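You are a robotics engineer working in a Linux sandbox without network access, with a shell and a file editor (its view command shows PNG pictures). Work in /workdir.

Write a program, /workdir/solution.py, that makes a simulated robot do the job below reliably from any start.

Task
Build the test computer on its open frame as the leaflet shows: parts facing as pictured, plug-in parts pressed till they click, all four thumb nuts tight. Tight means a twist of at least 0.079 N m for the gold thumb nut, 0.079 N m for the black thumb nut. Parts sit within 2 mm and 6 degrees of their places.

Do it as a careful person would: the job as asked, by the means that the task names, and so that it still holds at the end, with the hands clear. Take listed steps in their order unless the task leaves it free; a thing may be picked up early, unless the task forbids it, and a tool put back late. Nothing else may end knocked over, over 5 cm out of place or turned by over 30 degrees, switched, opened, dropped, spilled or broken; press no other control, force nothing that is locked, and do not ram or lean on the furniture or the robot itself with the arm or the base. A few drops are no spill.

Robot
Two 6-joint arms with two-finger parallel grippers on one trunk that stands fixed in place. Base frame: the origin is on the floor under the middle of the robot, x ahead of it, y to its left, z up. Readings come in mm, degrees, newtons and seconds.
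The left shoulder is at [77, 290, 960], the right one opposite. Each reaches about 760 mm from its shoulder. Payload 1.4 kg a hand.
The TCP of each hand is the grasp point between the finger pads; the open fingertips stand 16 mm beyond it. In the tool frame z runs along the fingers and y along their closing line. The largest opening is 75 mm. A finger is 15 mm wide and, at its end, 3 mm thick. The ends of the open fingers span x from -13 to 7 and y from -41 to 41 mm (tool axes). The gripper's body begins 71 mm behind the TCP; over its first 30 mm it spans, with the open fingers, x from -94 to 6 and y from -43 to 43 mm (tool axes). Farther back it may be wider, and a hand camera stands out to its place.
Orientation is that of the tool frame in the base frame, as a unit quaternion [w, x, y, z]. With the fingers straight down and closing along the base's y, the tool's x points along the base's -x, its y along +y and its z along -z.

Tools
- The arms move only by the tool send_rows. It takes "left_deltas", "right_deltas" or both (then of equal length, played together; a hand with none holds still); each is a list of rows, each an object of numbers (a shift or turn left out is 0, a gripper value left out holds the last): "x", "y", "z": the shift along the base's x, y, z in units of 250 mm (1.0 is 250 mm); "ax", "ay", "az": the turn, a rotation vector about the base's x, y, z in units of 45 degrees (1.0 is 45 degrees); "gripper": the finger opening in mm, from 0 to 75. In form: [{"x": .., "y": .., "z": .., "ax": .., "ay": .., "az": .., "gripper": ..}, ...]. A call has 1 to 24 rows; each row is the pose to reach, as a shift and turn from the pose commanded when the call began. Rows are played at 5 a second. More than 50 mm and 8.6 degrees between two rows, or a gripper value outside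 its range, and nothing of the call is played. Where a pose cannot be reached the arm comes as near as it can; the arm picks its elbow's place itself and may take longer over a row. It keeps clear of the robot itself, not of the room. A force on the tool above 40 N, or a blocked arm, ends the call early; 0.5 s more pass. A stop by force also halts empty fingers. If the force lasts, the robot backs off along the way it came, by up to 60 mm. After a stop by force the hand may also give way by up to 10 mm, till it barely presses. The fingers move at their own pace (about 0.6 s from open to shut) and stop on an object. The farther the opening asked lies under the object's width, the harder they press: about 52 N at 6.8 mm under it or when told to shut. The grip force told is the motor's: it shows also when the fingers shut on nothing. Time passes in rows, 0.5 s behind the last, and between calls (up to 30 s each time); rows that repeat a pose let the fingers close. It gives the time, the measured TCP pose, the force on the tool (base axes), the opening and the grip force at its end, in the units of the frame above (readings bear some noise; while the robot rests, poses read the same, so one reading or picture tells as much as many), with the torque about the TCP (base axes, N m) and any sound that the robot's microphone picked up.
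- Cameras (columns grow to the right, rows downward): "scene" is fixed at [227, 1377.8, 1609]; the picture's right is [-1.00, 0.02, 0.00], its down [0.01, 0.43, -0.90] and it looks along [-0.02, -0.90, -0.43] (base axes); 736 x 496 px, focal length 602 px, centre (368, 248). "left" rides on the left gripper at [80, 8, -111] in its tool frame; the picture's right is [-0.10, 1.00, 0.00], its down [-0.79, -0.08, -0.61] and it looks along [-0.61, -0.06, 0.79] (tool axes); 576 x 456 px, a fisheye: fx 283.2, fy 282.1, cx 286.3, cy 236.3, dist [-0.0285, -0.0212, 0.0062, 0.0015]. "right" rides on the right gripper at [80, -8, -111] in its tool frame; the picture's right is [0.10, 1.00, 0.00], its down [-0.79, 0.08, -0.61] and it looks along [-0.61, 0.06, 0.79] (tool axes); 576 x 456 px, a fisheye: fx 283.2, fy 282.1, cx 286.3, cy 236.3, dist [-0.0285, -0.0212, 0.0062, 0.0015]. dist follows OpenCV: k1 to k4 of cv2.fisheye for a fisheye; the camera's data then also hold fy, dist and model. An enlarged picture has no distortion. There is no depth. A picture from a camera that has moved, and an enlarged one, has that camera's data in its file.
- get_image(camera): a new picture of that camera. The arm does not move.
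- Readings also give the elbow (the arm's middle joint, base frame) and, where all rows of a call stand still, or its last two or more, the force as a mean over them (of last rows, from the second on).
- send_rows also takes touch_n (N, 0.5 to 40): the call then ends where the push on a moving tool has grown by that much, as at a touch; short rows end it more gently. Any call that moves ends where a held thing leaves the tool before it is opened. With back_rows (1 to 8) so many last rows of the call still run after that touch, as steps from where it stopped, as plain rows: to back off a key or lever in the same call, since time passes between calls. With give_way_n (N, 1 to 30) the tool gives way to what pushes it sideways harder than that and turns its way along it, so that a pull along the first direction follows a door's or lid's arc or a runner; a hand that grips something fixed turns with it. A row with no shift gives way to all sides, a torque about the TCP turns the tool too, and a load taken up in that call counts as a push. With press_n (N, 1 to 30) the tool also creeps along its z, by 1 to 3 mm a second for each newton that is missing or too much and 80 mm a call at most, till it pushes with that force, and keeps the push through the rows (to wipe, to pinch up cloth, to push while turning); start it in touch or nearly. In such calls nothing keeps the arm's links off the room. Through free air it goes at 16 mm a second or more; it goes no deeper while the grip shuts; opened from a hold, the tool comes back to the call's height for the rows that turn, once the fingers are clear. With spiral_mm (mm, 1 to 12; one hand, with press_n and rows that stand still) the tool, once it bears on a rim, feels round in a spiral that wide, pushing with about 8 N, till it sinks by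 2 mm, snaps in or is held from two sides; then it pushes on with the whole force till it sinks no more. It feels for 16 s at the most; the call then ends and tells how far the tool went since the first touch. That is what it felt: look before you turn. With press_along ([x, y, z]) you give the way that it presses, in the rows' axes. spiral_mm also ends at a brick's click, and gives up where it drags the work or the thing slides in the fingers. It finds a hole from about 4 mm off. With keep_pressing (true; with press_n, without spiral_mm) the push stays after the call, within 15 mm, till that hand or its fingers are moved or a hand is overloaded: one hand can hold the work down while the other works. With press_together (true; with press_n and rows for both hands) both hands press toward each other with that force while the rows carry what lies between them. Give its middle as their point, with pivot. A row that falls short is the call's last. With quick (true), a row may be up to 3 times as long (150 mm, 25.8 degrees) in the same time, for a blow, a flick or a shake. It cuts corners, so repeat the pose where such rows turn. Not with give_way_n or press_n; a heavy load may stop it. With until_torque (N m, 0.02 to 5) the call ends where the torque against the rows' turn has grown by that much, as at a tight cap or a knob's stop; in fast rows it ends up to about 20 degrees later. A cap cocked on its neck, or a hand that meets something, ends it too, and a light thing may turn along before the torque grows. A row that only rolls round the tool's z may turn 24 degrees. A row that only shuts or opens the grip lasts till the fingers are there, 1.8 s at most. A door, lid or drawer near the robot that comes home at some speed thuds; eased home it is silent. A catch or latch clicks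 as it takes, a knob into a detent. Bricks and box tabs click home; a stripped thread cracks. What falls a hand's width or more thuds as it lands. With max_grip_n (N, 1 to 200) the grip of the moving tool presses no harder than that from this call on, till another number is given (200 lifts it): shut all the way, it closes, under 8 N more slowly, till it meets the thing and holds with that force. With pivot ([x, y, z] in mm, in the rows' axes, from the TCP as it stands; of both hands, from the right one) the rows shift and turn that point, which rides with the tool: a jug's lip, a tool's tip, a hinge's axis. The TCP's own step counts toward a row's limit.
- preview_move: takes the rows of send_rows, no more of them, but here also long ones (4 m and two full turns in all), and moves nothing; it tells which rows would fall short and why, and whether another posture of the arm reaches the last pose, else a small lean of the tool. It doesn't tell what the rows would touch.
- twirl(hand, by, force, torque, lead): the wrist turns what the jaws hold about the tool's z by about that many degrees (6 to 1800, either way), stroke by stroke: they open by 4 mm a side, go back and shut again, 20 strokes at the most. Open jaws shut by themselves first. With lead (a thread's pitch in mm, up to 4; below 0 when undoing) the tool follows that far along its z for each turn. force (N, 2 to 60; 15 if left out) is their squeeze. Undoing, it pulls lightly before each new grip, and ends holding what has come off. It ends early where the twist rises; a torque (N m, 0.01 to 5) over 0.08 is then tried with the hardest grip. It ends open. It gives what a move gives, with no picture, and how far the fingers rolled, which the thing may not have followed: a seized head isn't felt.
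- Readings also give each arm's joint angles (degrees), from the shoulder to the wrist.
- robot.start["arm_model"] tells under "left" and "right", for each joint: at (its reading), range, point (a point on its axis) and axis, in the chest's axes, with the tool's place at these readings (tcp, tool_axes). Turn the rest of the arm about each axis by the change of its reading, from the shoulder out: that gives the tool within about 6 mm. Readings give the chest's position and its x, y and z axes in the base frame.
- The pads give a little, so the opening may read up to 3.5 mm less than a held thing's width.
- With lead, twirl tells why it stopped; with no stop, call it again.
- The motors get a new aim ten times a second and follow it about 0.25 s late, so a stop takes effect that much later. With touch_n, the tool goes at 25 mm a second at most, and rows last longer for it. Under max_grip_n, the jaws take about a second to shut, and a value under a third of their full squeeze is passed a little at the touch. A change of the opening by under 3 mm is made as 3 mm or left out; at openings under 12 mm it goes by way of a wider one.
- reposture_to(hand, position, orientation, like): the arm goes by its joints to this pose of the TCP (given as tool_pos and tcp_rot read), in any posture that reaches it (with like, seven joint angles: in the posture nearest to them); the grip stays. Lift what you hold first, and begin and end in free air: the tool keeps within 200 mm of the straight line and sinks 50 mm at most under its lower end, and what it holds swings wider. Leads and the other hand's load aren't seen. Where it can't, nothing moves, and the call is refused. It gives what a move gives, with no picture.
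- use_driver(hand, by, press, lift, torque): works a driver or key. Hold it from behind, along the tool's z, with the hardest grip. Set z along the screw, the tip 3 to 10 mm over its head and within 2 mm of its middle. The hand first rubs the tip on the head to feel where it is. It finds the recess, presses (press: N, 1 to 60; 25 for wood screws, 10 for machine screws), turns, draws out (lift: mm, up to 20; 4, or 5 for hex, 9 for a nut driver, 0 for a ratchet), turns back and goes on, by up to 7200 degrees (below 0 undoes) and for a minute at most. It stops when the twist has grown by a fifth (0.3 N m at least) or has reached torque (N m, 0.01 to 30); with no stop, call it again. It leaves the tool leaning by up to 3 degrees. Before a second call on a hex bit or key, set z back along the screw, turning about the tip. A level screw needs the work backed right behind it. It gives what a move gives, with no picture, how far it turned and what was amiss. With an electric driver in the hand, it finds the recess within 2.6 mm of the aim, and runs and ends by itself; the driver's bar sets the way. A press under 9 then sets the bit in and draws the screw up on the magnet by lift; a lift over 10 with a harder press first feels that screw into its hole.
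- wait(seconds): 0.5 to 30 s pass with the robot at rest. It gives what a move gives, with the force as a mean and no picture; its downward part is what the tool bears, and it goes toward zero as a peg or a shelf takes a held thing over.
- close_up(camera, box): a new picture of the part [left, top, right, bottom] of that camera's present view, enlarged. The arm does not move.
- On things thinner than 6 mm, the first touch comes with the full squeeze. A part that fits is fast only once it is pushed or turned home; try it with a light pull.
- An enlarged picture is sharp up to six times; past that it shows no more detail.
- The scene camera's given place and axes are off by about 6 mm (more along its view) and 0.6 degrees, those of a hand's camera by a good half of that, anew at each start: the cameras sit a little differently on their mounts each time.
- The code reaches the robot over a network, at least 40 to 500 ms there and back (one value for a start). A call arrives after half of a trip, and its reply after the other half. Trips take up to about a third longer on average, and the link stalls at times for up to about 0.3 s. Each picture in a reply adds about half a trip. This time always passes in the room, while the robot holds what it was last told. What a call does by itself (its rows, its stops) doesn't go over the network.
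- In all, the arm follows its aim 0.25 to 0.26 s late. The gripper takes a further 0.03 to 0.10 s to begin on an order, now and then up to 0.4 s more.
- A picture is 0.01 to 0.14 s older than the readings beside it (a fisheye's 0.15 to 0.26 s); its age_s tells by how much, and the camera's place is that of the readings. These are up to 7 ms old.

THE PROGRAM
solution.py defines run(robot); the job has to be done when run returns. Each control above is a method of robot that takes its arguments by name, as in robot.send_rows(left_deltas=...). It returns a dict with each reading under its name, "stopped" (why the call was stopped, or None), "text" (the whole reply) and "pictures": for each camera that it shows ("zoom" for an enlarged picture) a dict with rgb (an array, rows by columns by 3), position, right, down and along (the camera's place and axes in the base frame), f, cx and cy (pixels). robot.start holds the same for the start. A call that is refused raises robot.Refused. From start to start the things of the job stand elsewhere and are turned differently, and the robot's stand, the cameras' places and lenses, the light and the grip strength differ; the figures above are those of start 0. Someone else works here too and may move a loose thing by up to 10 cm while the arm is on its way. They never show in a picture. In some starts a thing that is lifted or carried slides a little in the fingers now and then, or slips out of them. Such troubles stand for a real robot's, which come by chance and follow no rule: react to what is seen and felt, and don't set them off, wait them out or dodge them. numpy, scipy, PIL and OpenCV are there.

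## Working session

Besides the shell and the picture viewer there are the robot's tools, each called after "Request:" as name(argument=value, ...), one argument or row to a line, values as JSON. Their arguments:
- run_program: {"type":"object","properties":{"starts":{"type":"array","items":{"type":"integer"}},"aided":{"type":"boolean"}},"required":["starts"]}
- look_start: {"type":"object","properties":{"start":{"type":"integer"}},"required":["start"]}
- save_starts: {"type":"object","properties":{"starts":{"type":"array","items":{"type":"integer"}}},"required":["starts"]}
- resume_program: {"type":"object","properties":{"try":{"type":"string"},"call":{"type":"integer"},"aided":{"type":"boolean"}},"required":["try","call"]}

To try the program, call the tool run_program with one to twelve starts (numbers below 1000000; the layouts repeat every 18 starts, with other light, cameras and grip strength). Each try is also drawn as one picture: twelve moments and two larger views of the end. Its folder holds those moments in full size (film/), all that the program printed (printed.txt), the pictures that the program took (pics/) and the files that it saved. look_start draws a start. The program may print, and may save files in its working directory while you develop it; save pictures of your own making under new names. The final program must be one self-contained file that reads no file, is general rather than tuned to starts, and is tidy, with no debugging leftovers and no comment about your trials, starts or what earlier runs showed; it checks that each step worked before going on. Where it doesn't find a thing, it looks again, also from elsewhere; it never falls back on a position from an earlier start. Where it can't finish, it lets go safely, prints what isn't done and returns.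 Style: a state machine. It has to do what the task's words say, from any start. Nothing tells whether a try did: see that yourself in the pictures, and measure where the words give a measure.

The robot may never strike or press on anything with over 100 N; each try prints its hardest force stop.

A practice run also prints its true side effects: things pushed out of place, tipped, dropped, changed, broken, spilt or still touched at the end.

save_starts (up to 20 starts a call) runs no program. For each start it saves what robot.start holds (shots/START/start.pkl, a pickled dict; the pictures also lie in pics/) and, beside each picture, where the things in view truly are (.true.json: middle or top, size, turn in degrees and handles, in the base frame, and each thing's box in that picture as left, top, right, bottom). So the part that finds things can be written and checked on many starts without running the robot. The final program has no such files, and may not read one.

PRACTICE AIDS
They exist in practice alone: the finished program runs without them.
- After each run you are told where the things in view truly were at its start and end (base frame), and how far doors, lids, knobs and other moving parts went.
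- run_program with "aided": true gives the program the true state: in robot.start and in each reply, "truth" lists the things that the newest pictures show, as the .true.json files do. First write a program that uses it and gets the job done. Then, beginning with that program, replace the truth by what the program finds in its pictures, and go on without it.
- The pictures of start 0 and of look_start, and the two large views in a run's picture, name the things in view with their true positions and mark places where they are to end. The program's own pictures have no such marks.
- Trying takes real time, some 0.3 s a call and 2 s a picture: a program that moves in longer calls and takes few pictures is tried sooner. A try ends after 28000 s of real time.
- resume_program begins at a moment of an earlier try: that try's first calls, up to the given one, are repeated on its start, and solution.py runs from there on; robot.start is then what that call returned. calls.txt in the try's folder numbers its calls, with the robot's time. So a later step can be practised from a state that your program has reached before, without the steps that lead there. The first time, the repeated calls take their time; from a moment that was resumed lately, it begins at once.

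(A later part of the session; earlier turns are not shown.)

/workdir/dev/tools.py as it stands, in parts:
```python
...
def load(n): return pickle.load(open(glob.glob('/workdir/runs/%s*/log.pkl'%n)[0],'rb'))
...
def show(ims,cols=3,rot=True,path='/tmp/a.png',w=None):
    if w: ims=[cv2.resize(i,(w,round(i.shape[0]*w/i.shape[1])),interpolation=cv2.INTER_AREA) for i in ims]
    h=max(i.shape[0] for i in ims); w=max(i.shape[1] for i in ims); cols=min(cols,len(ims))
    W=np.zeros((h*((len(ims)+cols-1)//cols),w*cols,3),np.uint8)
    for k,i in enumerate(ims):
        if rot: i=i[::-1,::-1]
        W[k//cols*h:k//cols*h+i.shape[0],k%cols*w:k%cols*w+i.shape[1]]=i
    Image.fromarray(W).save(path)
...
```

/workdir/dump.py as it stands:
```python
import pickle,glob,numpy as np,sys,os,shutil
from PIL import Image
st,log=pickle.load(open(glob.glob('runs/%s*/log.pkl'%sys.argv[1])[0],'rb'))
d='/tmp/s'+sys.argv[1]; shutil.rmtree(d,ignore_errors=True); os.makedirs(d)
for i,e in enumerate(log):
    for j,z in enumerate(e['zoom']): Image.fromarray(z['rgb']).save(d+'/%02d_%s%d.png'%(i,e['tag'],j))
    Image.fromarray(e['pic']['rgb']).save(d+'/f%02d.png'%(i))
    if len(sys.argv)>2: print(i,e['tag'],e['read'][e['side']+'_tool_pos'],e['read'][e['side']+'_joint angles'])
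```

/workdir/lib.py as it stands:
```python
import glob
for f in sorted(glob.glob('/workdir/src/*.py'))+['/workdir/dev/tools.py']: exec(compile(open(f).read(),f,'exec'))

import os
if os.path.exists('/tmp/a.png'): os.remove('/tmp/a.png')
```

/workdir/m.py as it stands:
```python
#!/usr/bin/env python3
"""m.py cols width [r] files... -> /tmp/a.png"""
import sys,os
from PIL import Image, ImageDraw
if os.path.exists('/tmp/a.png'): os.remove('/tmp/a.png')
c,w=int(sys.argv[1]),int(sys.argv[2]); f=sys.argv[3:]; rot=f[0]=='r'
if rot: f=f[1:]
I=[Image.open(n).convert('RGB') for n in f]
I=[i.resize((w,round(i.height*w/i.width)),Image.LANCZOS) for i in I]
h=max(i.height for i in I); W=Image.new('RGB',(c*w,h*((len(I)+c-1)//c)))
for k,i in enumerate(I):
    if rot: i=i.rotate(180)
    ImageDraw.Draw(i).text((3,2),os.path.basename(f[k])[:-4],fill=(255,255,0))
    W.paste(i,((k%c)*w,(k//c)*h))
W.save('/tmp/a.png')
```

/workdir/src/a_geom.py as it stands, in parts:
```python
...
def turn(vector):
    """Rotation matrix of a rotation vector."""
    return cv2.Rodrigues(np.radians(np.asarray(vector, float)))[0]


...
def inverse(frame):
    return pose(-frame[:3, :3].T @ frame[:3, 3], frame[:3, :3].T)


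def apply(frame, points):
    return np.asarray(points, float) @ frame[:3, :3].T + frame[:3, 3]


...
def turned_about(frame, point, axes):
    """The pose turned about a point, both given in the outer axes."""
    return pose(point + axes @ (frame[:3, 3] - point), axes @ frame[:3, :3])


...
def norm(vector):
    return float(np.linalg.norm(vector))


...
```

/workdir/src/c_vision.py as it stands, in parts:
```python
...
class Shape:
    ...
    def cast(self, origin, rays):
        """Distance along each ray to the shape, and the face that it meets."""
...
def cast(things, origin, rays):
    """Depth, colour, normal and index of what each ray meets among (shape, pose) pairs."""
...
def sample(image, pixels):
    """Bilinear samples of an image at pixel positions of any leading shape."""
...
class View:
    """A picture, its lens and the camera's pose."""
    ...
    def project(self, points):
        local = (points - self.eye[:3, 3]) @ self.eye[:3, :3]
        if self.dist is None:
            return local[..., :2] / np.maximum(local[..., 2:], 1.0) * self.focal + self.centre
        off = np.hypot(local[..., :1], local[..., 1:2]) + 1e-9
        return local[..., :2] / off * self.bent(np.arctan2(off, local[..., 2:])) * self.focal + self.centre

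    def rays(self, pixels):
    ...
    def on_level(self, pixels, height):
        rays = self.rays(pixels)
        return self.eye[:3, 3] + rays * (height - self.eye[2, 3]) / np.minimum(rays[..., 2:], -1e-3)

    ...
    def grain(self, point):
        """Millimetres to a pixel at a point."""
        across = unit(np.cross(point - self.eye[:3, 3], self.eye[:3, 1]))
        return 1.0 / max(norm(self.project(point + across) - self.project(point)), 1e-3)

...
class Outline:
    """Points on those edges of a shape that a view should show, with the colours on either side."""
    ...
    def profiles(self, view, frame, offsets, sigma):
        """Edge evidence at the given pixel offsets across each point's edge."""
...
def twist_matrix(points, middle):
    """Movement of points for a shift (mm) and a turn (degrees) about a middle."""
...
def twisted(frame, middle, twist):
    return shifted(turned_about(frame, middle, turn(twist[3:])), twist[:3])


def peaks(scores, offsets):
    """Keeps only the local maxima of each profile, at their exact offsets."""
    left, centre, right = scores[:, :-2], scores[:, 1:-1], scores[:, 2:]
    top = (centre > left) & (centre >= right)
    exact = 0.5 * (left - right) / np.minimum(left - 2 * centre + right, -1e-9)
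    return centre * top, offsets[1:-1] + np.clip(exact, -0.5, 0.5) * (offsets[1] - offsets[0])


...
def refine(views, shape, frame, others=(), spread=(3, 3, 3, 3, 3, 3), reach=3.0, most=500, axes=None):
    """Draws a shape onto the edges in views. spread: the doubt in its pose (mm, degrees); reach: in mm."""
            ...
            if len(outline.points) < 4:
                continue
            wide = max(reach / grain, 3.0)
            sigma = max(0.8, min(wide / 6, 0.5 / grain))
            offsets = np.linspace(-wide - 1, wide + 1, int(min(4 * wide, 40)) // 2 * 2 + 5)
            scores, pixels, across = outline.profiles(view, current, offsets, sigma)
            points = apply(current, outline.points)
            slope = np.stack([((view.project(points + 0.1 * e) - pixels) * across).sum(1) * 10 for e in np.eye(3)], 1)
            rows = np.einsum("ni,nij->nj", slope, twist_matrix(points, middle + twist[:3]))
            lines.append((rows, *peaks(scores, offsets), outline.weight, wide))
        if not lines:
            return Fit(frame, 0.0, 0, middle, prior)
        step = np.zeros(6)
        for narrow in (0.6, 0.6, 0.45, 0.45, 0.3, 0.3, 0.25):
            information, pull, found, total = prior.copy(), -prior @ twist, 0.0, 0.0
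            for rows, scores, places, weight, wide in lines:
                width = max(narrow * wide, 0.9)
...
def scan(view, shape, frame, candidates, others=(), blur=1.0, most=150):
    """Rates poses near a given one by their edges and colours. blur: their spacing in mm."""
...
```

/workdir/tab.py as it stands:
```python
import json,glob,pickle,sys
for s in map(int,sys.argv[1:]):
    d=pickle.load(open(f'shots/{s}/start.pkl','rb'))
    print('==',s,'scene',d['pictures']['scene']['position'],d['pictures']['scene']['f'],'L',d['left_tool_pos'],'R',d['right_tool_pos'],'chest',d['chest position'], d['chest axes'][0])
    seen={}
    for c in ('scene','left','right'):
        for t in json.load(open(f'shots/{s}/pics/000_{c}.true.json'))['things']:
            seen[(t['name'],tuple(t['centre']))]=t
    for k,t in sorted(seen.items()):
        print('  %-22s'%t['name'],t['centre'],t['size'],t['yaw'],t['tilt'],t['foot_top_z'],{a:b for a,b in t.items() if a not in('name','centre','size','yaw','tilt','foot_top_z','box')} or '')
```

View /workdir/start0/pics/000_scene.png

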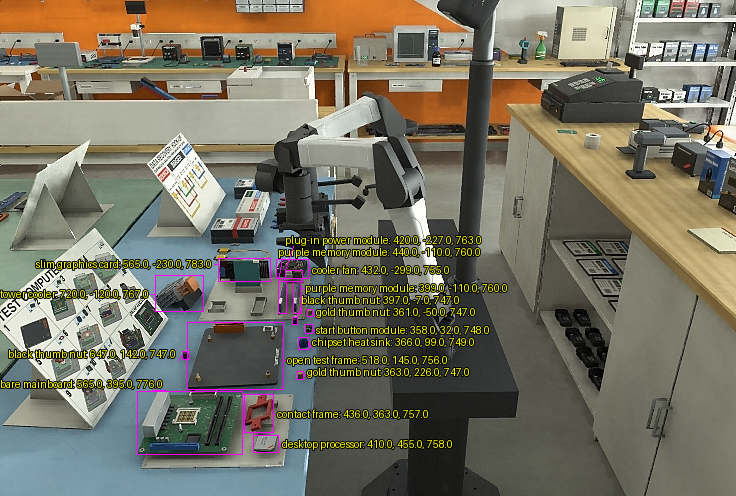

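```bash
cd /workdir && python3 tab.py 0 10 15 && ls start0 start0/pics shots/0 shots/0/pics runs/014_start10 runs/014_start10/* | head -100
```

```text
== 0 scene [ 227.  1377.8 1609. ] 602.2 L [307.8, 126.9, 1010.4] R [306.7, -132.1, 959.7] chest [0.0, -0.0, 960.0] [1.0, -0.0002, 0.0]
  bare mainboard         [565.0, 395.0, 776.0] [170.0, 170.0, 32.0] -90.0 0 [760.0, 792.0] 
  black thumb nut        [397.0, -7.0, 747.0] [14.0, 14.0, 15.0] 172.0 0 [740.0, 755.0] 
  black thumb nut        [647.0, 142.0, 747.0] [14.0, 14.0, 15.0] -165.0 0 [740.0, 755.0] 
  chipset heat sink      [366.0, 99.0, 749.0] [20.0, 20.0, 18.0] 111.0 0 [740.0, 758.0] 
  contact frame          [436.0, 363.0, 757.0] [102.0, 54.0, 7.0] -90.0 20 [744.0, 769.0] 
  cooler fan             [432.0, -299.0, 755.0] [80.0, 25.0, 80.0] -7.0 93 [740.0, 769.0] 
  desktop processor      [410.0, 455.0, 758.0] [40.0, 40.0, 5.0] -95.0 0 [756.0, 761.0] 
  gold thumb nut         [361.0, -50.0, 747.0] [14.0, 14.0, 15.0] 178.0 0 [740.0, 755.0] 
  gold thumb nut         [363.0, 226.0, 747.0] [14.0, 14.0, 15.0] -22.0 0 [740.0, 755.0] 
  open test frame        [518.0, 145.0, 756.0] [238.0, 198.0, 33.0] -87.0 0 [740.0, 773.0] 
  plug-in power module   [420.0, -227.0, 763.0] [9.0, 50.0, 38.0] -90.0 0 [744.0, 782.0] 
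  purple memory module   [399.0, -110.0, 760.0] [133.0, 7.0, 33.0] -90.0 3 [744.0, 777.0] 
  purple memory module   [440.0, -110.0, 760.0] [133.0, 7.0, 33.0] -90.0 3 [744.0, 777.0] 
  slim graphics card     [565.0, -230.0, 783.0] [19.0, 144.0, 78.0] -90.0 0 [744.0, 822.0] 
  start button module    [358.0, 32.0, 748.0] [16.0, 16.0, 21.0] 87.0 90 [740.0, 756.0] 
  tower cooler           [720.0, -120.0, 767.0] [87.0, 68.0, 106.0] 80.0 118 [712.0, 822.0] 
== 10 scene [ 340.2  978.9 1367.9] 451.6 L [249.0, 108.6, 1021.3] R [310.5, -115.0, 958.9] chest [-0.1, -0.1, 960.0] [1.0, -0.0002, 0.0]
  bare mainboard         [515.0, 395.0, 776.0] [170.0, 170.0, 32.0] -90.0 0 [760.0, 792.0] 
  black thumb nut        [321.0, 263.0, 747.0] [14.0, 14.0, 15.0] -99.0 0 [740.0, 755.0] 
  black thumb nut        [362.0, 23.0, 747.0] [14.0, 14.0, 15.0] 85.0 0 [740.0, 755.0] 
  chipset heat sink      [312.0, 23.0, 749.0] [20.0, 20.0, 18.0] -159.0 0 [740.0, 758.0] 
  contact frame          [365.0, 360.0, 759.0] [102.0, 54.0, 7.0] -90.0 0 [756.0, 763.0] 
  cooler fan             [507.0, -39.0, 784.0] [80.0, 25.0, 80.0] -54.0 0 [744.0, 824.0] 
  desktop processor      [365.0, 455.0, 758.0] [40.0, 40.0, 5.0] -90.0 0 [756.0, 761.0] 
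  gold thumb nut         [364.0, 230.0, 747.0] [14.0, 14.0, 15.0] -158.0 0 [740.0, 755.0] 
  gold thumb nut         [434.0, 0.0, 747.0] [14.0, 14.0, 15.0] -12.0 0 [740.0, 755.0] 
  open test frame        [507.0, 146.0, 756.0] [238.0, 198.0, 33.0] -88.0 0 [740.0, 773.0] 
  plug-in power module   [370.0, -227.0, 763.0] [9.0, 50.0, 38.0] -90.0 0 [744.0, 782.0] 
  purple memory module   [349.0, -110.0, 760.0] [133.0, 7.0, 33.0] -90.0 3 [744.0, 777.0] 
  purple memory module   [390.0, -110.0, 760.0] [133.0, 7.0, 33.0] -90.0 3 [744.0, 777.0] 
  slim graphics card     [515.0, -230.0, 783.0] [19.0, 144.0, 78.0] -90.0 0 [744.0, 822.0] 
  start button module    [341.0, 128.0, 748.0] [16.0, 16.0, 21.0] -52.0 90 [740.0, 756.0] 
  tower cooler           [577.0, -315.0, 767.0] [87.0, 68.0, 106.0] 15.0 118 [712.0, 822.0] 
== 15 scene [ -486.8 -2537.2  1594.4] 475.7 L [293.2, 415.6, 958.7] R [323.5, -222.8, 994.2] chest [-0.0, 0.1, 960.0] [1.0, -0.0002, 0.0]
  bare mainboard         [565.0, 295.0, 776.0] [170.0, 170.0, 32.0] -90.0 0 [760.0, 792.0] 
  black thumb nut        [410.0, 138.0, 747.0] [14.0, 14.0, 15.0] 46.0 0 [740.0, 755.0] 
  black thumb nut        [555.0, -111.0, 747.0] [14.0, 14.0, 15.0] -166.0 0 [740.0, 755.0] 
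  chipset heat sink      [406.0, 24.0, 749.0] [20.0, 20.0, 18.0] 64.0 0 [740.0, 758.0] 
  contact frame          [415.0, 260.0, 759.0] [102.0, 54.0, 7.0] -90.0 0 [756.0, 763.0] 
  cooler fan             [791.0, -180.0, 752.0] [80.0, 25.0, 80.0] -145.0 90 [740.0, 765.0] 
  desktop processor      [415.0, 355.0, 758.0] [40.0, 40.0, 5.0] -90.0 0 [756.0, 761.0] 
  gold thumb nut         [350.0, 191.0, 747.0] [14.0, 14.0, 15.0] 159.0 0 [740.0, 755.0] 
  gold thumb nut         [390.0, 88.0, 747.0] [14.0, 14.0, 15.0] 122.0 0 [740.0, 755.0] 
  open test frame        [565.0, 42.0, 756.0] [238.0, 198.0, 33.0] -83.0 0 [740.0, 773.0] 
  plug-in power module   [420.0, -327.0, 763.0] [9.0, 50.0, 38.0] -90.0 0 [744.0, 782.0] 
  purple memory module   [399.0, -210.0, 760.0] [133.0, 7.0, 33.0] -90.0 3 [744.0, 777.0] 
  purple memory module   [440.0, -210.0, 760.0] [133.0, 7.0, 33.0] -90.0 3 [744.0, 777.0] 
  slim graphics card     [565.0, -330.0, 783.0] [19.0, 144.0, 78.0] -90.0 0 [744.0, 822.0] 
  start button module    [680.0, -193.0, 748.0] [16.0, 16.0, 21.0] 33.0 90 [740.0, 756.0] 
  tower cooler           [599.0, -180.0, 797.0] [87.0, 68.0, 106.0] -90.0 0 [744.0, 850.0] 
runs/014_start10/calls.txt
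runs/014_start10/film.png
runs/014_start10/log.pkl
runs/014_start10/printed.txt
runs/014_start10/solution.py

runs/014_start10:
calls.txt
film
film.png
log.pkl
pics
printed.txt
solution.py

runs/014_start10/film:
00_0s.png
01_11s.png
02_16s.png
03_29s.png
04_38s.png
05_49s.png
06_58s.png
07_74s.png
08_81s.png
09_98s.png
10_104s.png
11_112s.png

runs/014_start10/pics:
000_left.json
000_left.png
000_right.json
000_right.png
000_scene.json
000_scene.png
005_left.json
005_left.png
006_zoom.json
006_zoom.png
007_zoom.json
007_zoom.png
008_zoom.json
008_zoom.png
009_zoom.json
009_zoom.png
011_left.json
011_left.png
012_zoom.json
012_zoom.png
014_zoom.json
014_zoom.png
017_left.json
017_left.png
018_zoom.json
018_zoom.png
019_zoom.json
019_zoom.png
020_zoom.json
020_zoom.png
021_zoom.json
021_zoom.png
023_left.json
023_left.png
025_zoom.json
025_zoom.png
026_zoom.json
026_zoom.png
029_left.json
029_left.png
030_zoom.json
030_zoom.png
031_zoom.json
031_zoom.png
032_zoom.json
032_zoom.png
033_zoom.json
033_zoom.png
036_left.json
036_left.png
037_zoom.json
037_zoom.png
038_zoom.json
038_zoom.png
042_left.json
042_left.png
043_zoom.json
043_zoom.png
044_zoom.json
044_zoom.png
045_zoom.json
045_zoom.png
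046_zoom.json
046_zoom.png
048_left.json
048_left.png
049_zoom.json
049_zoom.png
050_zoom.json
050_zoom.png
```

```bash
cd /workdir && python3 dump.py 014 v && ls /tmp/s014 && python3 dump.py 012 v; ls /tmp/s012
```

```text
0 board [514.7, 390.5, 856.6] [-10.3, 62.5, 0.0, 37.8, 79.5, 90.0, -10.6]
1 cpu [374.9, 388.8, 814.9] [-13.9, 31.4, 0.0, 103.6, 45.9, 90.0, -14.0]
2 board [462.6, 386.4, 830.3] [-14.1, 21.1, 0.0, 119.7, 6.2, 81.8, -12.6]
3 cpu [339.4, 394.3, 810.8] [-23.0, 3.1, 0.0, 148.7, -3.7, 77.1, -19.4]
4 board [512.5, 377.7, 852.3] [-11.4, 45.9, 0.0, 68.4, 58.4, 96.7, 47.9]
5 cpu [371.5, 395.7, 819.3] [-18.8, 22.1, 0.0, 115.6, 35.2, 96.4, 40.6]
6 board [498.6, 408.3, 852.0] [-11.9, 44.5, 0.0, 70.9, 61.5, 81.0, -71.3]
7 cpu [357.0, 396.5, 817.0] [-15.1, 20.1, 0.0, 118.9, 39.4, 81.0, -75.0]
8 board [525.8, 350.7, 841.9] [-0.9, 50.1, 0.0, 64.4, 67.2, 119.3, 94.2]
9 cpu [373.4, 378.1, 813.0] [-6.2, 21.6, 0.0, 119.3, 38.4, 119.5, 88.1]
10 frame [495.1, 140.5, 870.4] [18.3, 62.6, 0.0, 34.6, 82.8, 89.7, 18.5]
11 frame [495.8, 114.0, 857.6] [21.2, 51.0, 0.0, 58.0, 70.0, 99.3, 80.7]
12 frame [481.4, 170.7, 857.9] [18.3, 43.2, 0.0, 72.1, 58.7, 83.4, -41.3]
13 small [344.6, 73.0, 819.0] [34.3, 36.5, 0.0, 94.1, 50.0, 89.2, 33.9]
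14 small [305.3, 70.5, 808.0] [49.3, 16.3, 0.0, 130.0, 13.3, 112.9, 43.9]
15 small [345.9, 67.5, 821.7] [35.4, 28.9, 0.0, 104.6, 46.9, 96.8, 94.1]
16 small [334.2, 83.4, 817.1] [39.9, 29.9, 0.0, 104.4, 40.6, 88.2, -20.1]
17 mem [353.2, -145.5, 882.4] [24.6, 25.5, 0.0, 95.8, 59.5, 89.8, 24.2]
18 mem [346.6, -176.9, 874.8] [25.1, 14.0, 0.0, 112.3, 46.4, 85.0, -34.4]
19 mem [358.5, -117.3, 878.3] [28.7, 20.5, 0.0, 102.7, 56.7, 99.1, 88.2]
20 card [415.6, -189.8, 883.9] [20.3, 7.5, 0.0, 122.6, 17.8, 101.2, 16.9]
21 card [476.0, -228.6, 916.9] [11.5, 34.9, 0.0, 72.3, 66.2, 83.4, -48.1]
22 card [491.9, -161.9, 918.5] [15.7, 43.5, 0.0, 57.5, 76.5, 99.0, 75.3]
23 card [501.8, -280.5, 890.1] [-2.9, 43.8, 0.0, 64.5, 76.7, 61.2, -99.0]
00_board0.png
00_board1.png
00_board2.png
00_board3.png
01_cpu0.png
01_cpu1.png
02_board0.png
02_board1.png
02_board2.png
02_board3.png
03_cpu0.png
03_cpu1.png
04_board0.png
04_board1.png
04_board2.png
04_board3.png
05_cpu0.png
05_cpu1.png
06_board0.png
06_board1.png
06_board2.png
06_board3.png
07_cpu0.png
07_cpu1.png
08_board0.png
08_board1.png
08_board2.png
08_board3.png
09_cpu0.png
09_cpu1.png
10_frame0.png
10_frame1.png
10_frame2.png
10_frame3.png
11_frame0.png
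11_frame1.png
11_frame2.png
11_frame3.png
12_frame0.png
12_frame1.png
12_frame2.png
12_frame3.png
13_small0.png
13_small1.png
13_small2.png
14_small0.png
14_small1.png
14_small2.png
15_small0.png
15_small1.png
15_small2.png
16_small0.png
16_small1.png
16_small2.png
17_mem0.png
17_mem1.png
17_mem2.png
18_mem0.png
18_mem1.png
18_mem2.png
19_mem0.png
19_mem1.png
19_mem2.png
20_card0.png
20_card1.png
20_card2.png
21_card0.png
21_card1.png
21_card2.png
22_card0.png
22_card1.png
22_card2.png
23_card0.png
23_card1.png
23_card2.png
f00.png
f01.png
f02.png
f03.png
f04.png
f05.png
f06.png
f07.png
f08.png
f09.png
f10.png
f11.png
f12.png
f13.png
f14.png
f15.png
f16.png
f17.png
f18.png
f19.png
f20.png
f21.png
f22.png
f23.png
0 cpu [425.0, 294.1, 858.9] [0.9, 34.4, 0.0, 87.6, 58.0, 90.1, 0.7]
1 board [519.0, 287.9, 866.4] [1.6, 32.5, 0.0, 89.6, 33.9, 90.5, 1.3]
2 cpu [385.4, 293.4, 851.1] [1.2, 6.9, 0.0, 128.9, 19.5, 90.4, 1.0]
3 board [558.8, 270.2, 880.0] [3.4, 55.7, 0.0, 44.2, 73.0, 103.3, 62.4]
4 cpu [408.8, 282.3, 849.3] [2.9, 22.2, 0.0, 107.3, 45.1, 103.3, 62.1]
5 board [545.9, 312.0, 880.5] [-1.3, 50.2, 0.0, 54.2, 67.9, 77.2, -60.3]
6 cpu [399.6, 309.0, 852.4] [-1.4, 19.2, 0.0, 110.8, 43.4, 77.2, -60.5]
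7 cpu [422.3, 270.5, 853.7] [9.3, 26.8, 0.0, 100.0, 57.2, 114.6, 100.3]
8 board [436.5, 279.2, 855.8] [7.3, 33.0, 0.0, 90.1, 67.7, 112.3, 117.5]
9 cpu [400.4, 281.4, 845.1] [7.5, 27.5, 0.0, 101.5, 62.9, 111.9, 117.6]
10 frame [400.3, 281.3, 845.1] [7.5, 27.5, 0.0, 101.5, 62.9, 111.9, 117.6]
11 mem [412.5, -227.7, 908.0] [10.2, 31.2, 0.0, 81.3, 68.3, 89.8, 10.5]
12 mem [357.6, -229.8, 891.4] [14.6, -1.5, 0.0, 127.5, 29.8, 96.0, 13.2]
13 card [488.4, -290.4, 919.4] [1.5, 21.9, 0.0, 93.2, 39.7, 91.1, 1.7]
14 cooler [540.1, -172.4, 925.6] [15.8, 38.5, 0.0, 66.2, 50.9, 96.4, 14.2]
15 mem [383.1, -290.6, 889.1] [-3.0, 8.2, 0.0, 116.6, 43.2, 68.3, -60.4]
16 card [515.1, -350.5, 925.0] [-9.8, 37.6, 0.0, 66.5, 66.3, 67.0, -67.6]
17 cooler [563.7, -224.8, 927.5] [5.6, 49.5, 0.0, 45.9, 69.1, 69.5, -52.0]
18 mem [397.0, -178.2, 891.9] [24.5, 19.4, 0.0, 101.4, 56.2, 114.5, 83.7]
19 card [531.3, -239.5, 929.8] [10.8, 41.6, 0.0, 58.9, 69.4, 113.7, 69.1]
20 mem [411.6, -314.0, 886.1] [-9.5, 23.0, 0.0, 98.5, 63.8, 60.5, -100.8]
00_cpu0.png
01_board0.png
02_cpu0.png
03_board0.png
04_cpu0.png
05_board0.png
06_cpu0.png
07_cpu0.png
08_board0.png
09_cpu0.png
11_mem0.png
12_mem0.png
13_card0.png
14_cooler0.png
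15_mem0.png
16_card0.png
17_cooler0.png
18_mem0.png
19_card0.png
20_mem0.png
f00.png
f01.png
f02.png
f03.png
f04.png
f05.png
f06.png
f07.png
f08.png
f09.png
f10.png
f11.png
f12.png
f13.png
f14.png
f15.png
f16.png
f17.png
f18.png
f19.png
f20.png
```

```bash
cd /workdir && ./m.py 3 576 r /tmp/s014/00_board{0,1,2}.png /tmp/s014/02_board{0,1,3}.png
```

```text
(no output)
```

View /tmp/a.png

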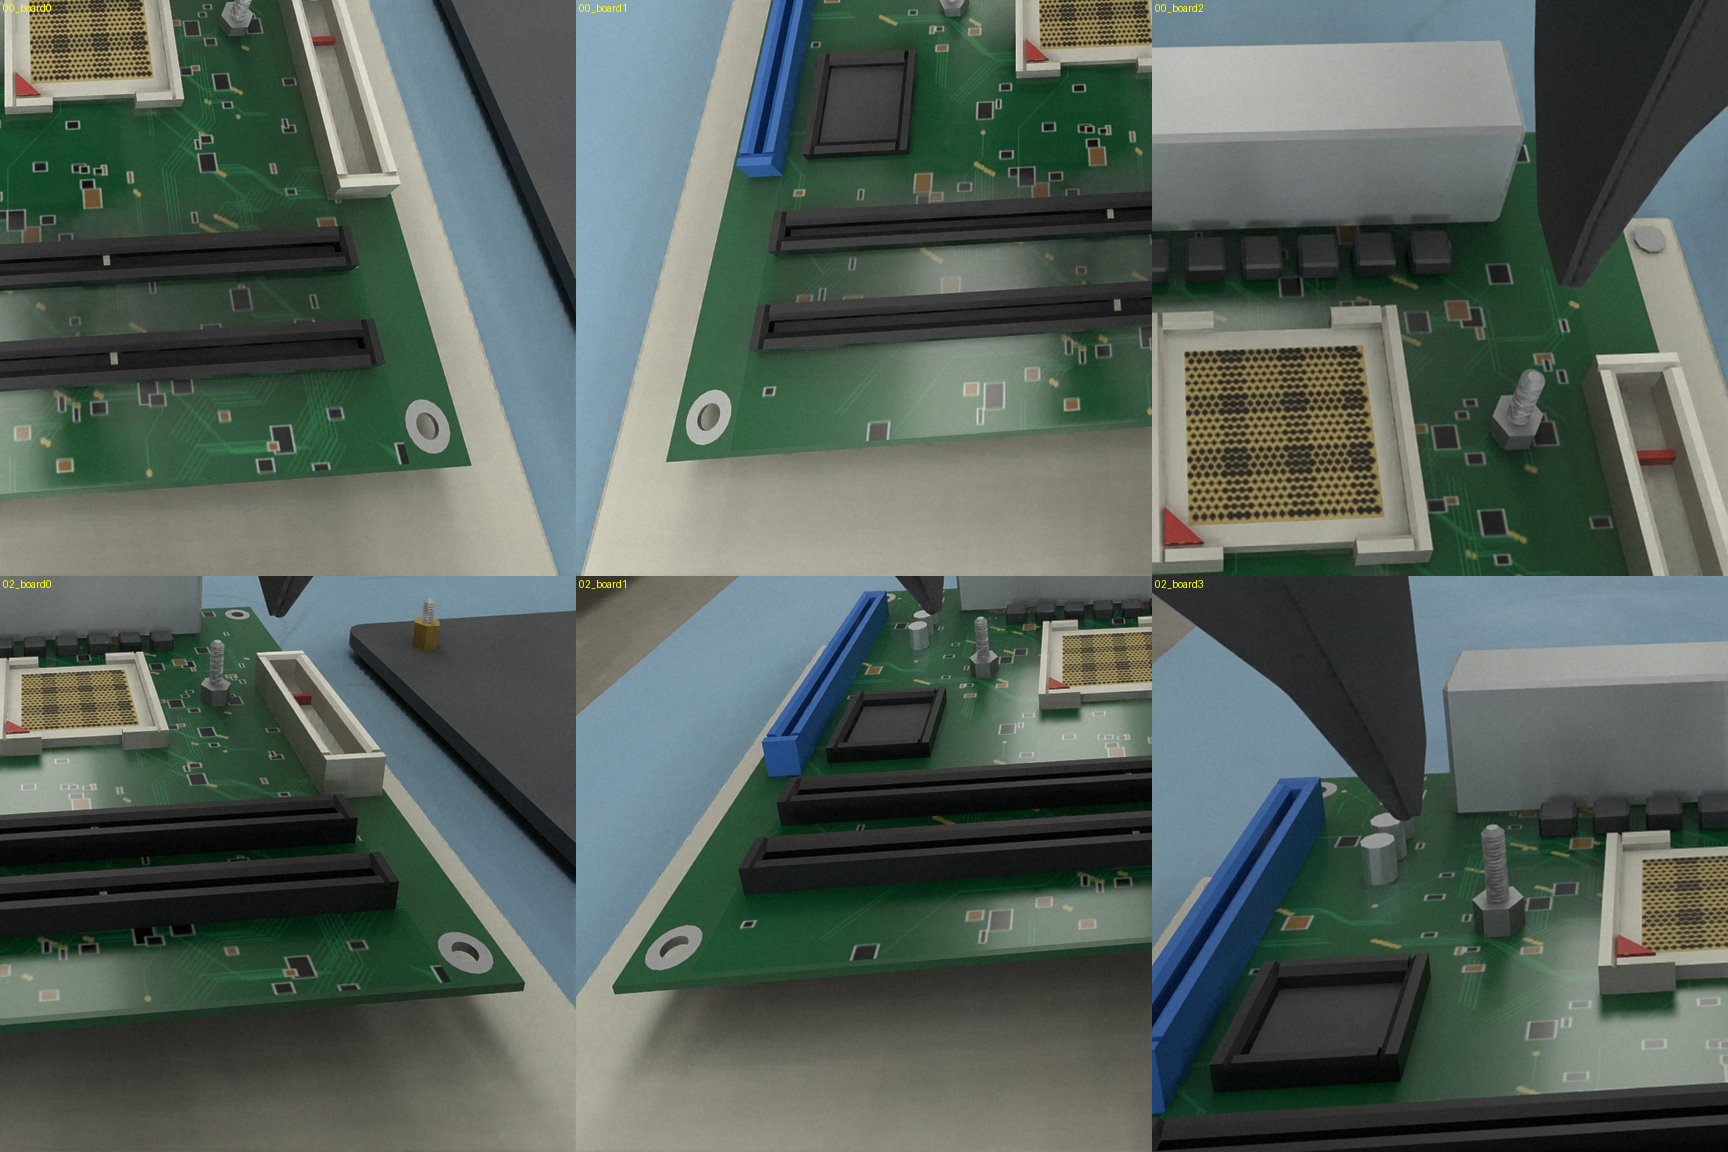

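```bash
cd /workdir && cat > dev/fitmodel.py <<'EOF'
"""joint fit of model params and camera poses. shots: list of (views, eye) ; model(P)->list of (Shape,T)"""
def views_of(e,eye=None,fishy=False):
    vs=[View(z,eye) for z in e['zoom']]
    if fishy or not vs: vs=[View(e['pic'],eye)]+vs
    return vs
def set_eye(vs,eye):
    for v in vs: v.eye=eye
def locate(vs,shape,T,others=(),rng=6,reach=4,scanview=0):
    """correct the eye of views so that shape at T fits"""
    v=vs[scanview]; eye=v.eye
    C=np.array([turned_about(T,eye[:3,3],eye[:3,:3]@turn((a,b,c))@eye[:3,:3].T) for a in np.arange(-rng,rng+.1,.5) for b in np.arange(-rng,rng+.1,.5) for c in (-3,0,3)])
    s=scan(v,shape,T,C,others,blur=2.0)
    f=refine(vs,shape,C[s.argmax()],others,spread=(6,6,6,3,3,3),reach=reach)
    f=refine(vs,shape,f.frame,others,spread=(6,6,6,3,3,3),reach=reach/2)
    set_eye(vs,T@inverse(f.frame)@eye); return f
def fit_params(model,P,free,shots,occl=None,reaches=(2.5,2,1.5,1,1,.7,.5,.5),psig=2.0,camsig=(3,3,3,1.5,1.5,1.5),verbose=True,most=1200):
    P=dict(P); P0=dict(P); nP=len(free); N=nP+6*len(shots)
    def edges(things): return [apply(T,sh.edges) for sh,T in things]
    for reach in reaches:
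        things=model(P); E=edges(things)
        dE=[]
        for k in free:
            Q=dict(P); Q[k]+=0.01; dE.append([(a-b)/0.01 for a,b in zip(edges(model(Q)),E)])
        dE=[np.array([d[j] for d in dE]).reshape(nP,*E[j].shape) for j in range(len(things))]
        lines=[]
        mids=[]
        for si,vs in enumerate(shots):
            mid=np.mean([apply(T,sh.middle) for sh,T in things],0); mids.append(mid)
            for v in vs:
                for j,(sh,T) in enumerate(things):
                    if not any(s.sharp for s in sh.solids): continue
                    oth=[t for i,t in enumerate(things) if i!=j]+(occl(si) if occl else [])
                    o=Outline(v,sh,T,oth,most)
                    if len(o.points)<4: continue
                    g=v.grain(apply(T,o.points.mean(0))); wide=max(reach/g,2.5); sigma=max(.8,min(wide/6,.5/g))
                    off=np.linspace(-wide-1,wide+1,int(min(4*wide,40))//2*2+5)
                    sc,px,ac=o.profiles(v,T,off,sigma); pts=apply(T,o.points)
                    slope=np.stack([((v.project(pts+.1*e)-px)*ac).sum(1)*10 for e in np.eye(3)],1)
                    ed=sh.edges[o.edge]; share=np.linalg.norm(o.points-ed[:,0],axis=1)/np.linalg.norm(ed[:,1]-ed[:,0],axis=1)
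                    d=dE[j][:,o.edge]; d=d[:,:,0]*(1-share[:,None])+d[:,:,1]*share[:,None]
                    R=np.zeros((len(pts),N)); R[:,:nP]=np.einsum('pni,ni->np',d,slope)
                    R[:,nP+6*si:nP+6*si+6]=np.einsum('ni,nij->nj',slope,twist_matrix(pts,mid))
                    lines.append((R,*peaks(sc,off),o.weight,wide))
        sig=np.r_[[psig]*nP,np.tile(camsig,len(shots))]; prior=np.diag(1/sig**2)
        cur=np.r_[[P[k]-P0[k] for k in free],np.zeros(N-nP)]; step=np.zeros(N)
        for narrow in (.6,.6,.45,.45,.3,.3):
            H=prior.copy(); b=-prior@cur; fo=to=0; ss=0
            for R,sc,pl,w,wide in lines:
                width=max(narrow*wide,.9); ch=sc*np.exp(-.5*((pl-(R@step)[:,None])/width)**2); m=ch.sum(1)
                tg=(ch*pl).sum(1)/(m+1e-12); tr=w*m/(m+.05); s=.2*tr/(.6*width)**2
                H+=(R.T*s)@R; b+=R.T@(s*tg); fo+=tr.sum(); to+=w.sum(); ss+=(tr*(tg-R@step)**2).sum()
            step=np.linalg.solve(H,b)
        for i,k in enumerate(free): P[k]+=step[i]
        for si,vs in enumerate(shots):
            M=twisted(np.eye(4),mids[si],step[nP+6*si:nP+6*si+6]); set_eye(vs,inverse(M)@vs[0].eye)
    sd=np.sqrt(np.diag(np.linalg.inv(H)))
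    if verbose:
        print('support %.2f rms px %.2f'%(fo/to,(ss/fo)**.5)); print(', '.join('%s=%.2f%s'%(k,P[k],'' if sd[i]<.15 else '(±%.1f)'%sd[i]) for i,k in enumerate(free)))
    return P
def colours(things,shots,occl=None,step=3):
    """mean seen colour of each distinct model colour"""
    acc={}
    for si,vs in enumerate(shots):
        for v in vs:
            px=np.stack(np.meshgrid(np.arange(2,v.size[0]-2,step),np.arange(2,v.size[1]-2,step)),-1).reshape(-1,2)
            d,c,n,w=cast(list(things)+(occl(si) if occl else []),v.eye[:3,3],v.rays(px)); seen=sample(v.rgb,px)
            ok=~np.isnan(c[:,0])
            for col in np.unique(c[ok],axis=0):
                m=(c==col).all(1); acc.setdefault(tuple(col.astype(int).tolist()),[]).append(np.c_[seen[m],n[m,2]])
    for k,a in acc.items():
        a=np.vstack(a); t=a[:,3]>.7
        print(k,'top',np.median(a[t,:3],0).round() if t.any() else None,'side',np.median(a[~t,:3],0).round() if (~t).any() else None,len(a))
def triang(obs):
    """obs: list of (view,(u,v) in the 180-rotated picture)"""
    A=np.zeros((3,3));b=np.zeros(3)
    for v,p in obs:
        r=v.rays(v.size-1-np.array(p,float)); M=np.eye(3)-np.outer(r,r); A+=M; b+=M@v.eye[:3,3]
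    return np.linalg.solve(A,b)
def lev(v,p,z): return v.on_level(v.size-1-np.array(p,float),z)
EOF
sed -i "s#\['/workdir/dev/tools.py'\]#['/workdir/dev/tools.py','/workdir/dev/fitmodel.py']#" lib.py
./m.py 3 576 r /tmp/s014/00_board3.png /tmp/s014/04_board{2,3}.png /tmp/s014/06_board{2,3}.png /tmp/s014/08_board3.png
```

```text
(no output)
```

View /tmp/a.png

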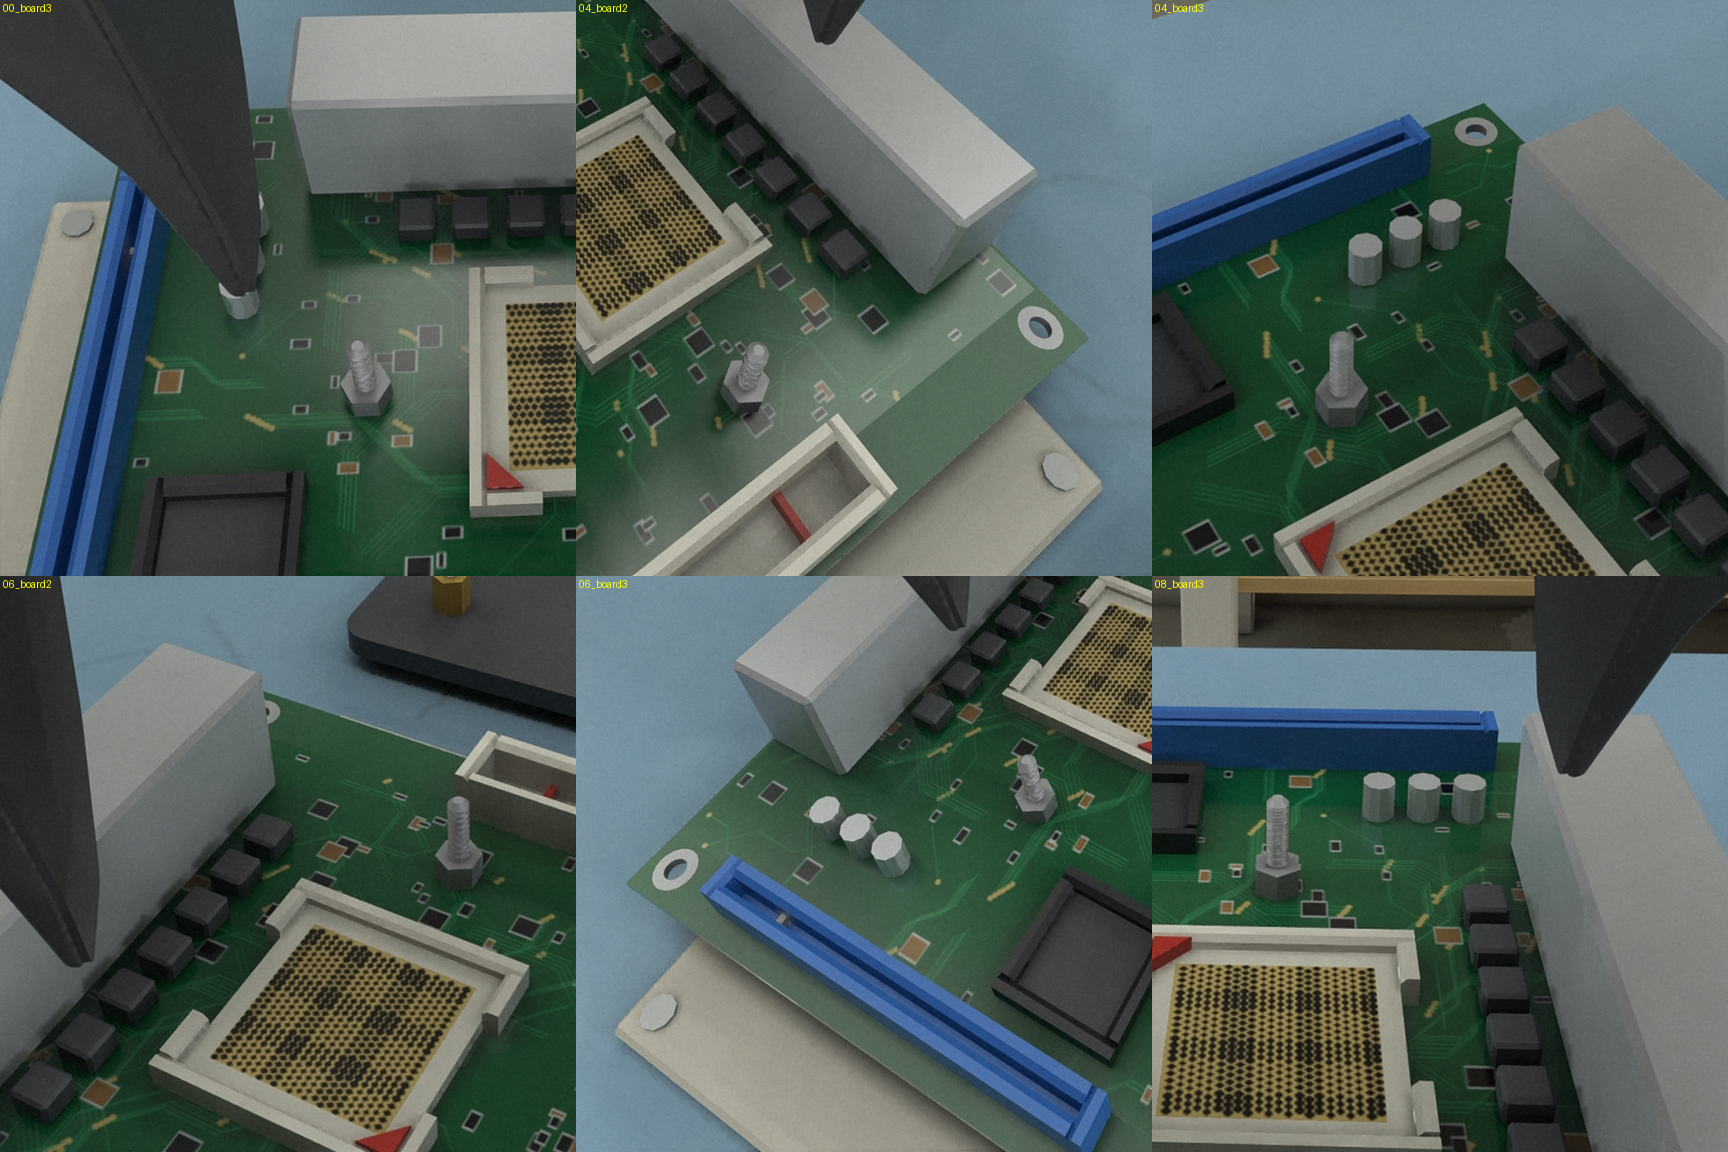

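```bash
cd /workdir && cat > /tmp/t.py <<'EOF'
exec(open('lib.py').read())
sc,L=load('016')
print(len(sc),len(L))
for e in L: print(e['tag'],e['side'],e['read'][e['side']+'_gripper_width'],len(e['zoom']),[ (round(z['f']),round(z['cx']),round(z['cy'])) for z in e['zoom']])
show([L[i]['pic']['rgb'] for i in (0,2,4)]+[L[i]['zoom'][0]['rgb'] for i in (0,2,4)])
EOF
python3 /tmp/t.py
```

```text
3 10
g75 left 74.9 1 [(727, 276, 244)]
g50 left 49.9 1 [(727, 276, 244)]
g25 left 25.0 1 [(727, 276, 244)]
g10 left 9.9 1 [(727, 276, 244)]
g0 left 0.0 1 [(727, 276, 244)]
g75 right 74.9 1 [(727, 276, 244)]
g50 right 49.9 1 [(727, 276, 244)]
g25 right 25.0 1 [(727, 276, 244)]
g10 right 9.9 1 [(727, 276, 244)]
g0 right 0.0 1 [(727, 276, 244)]
```

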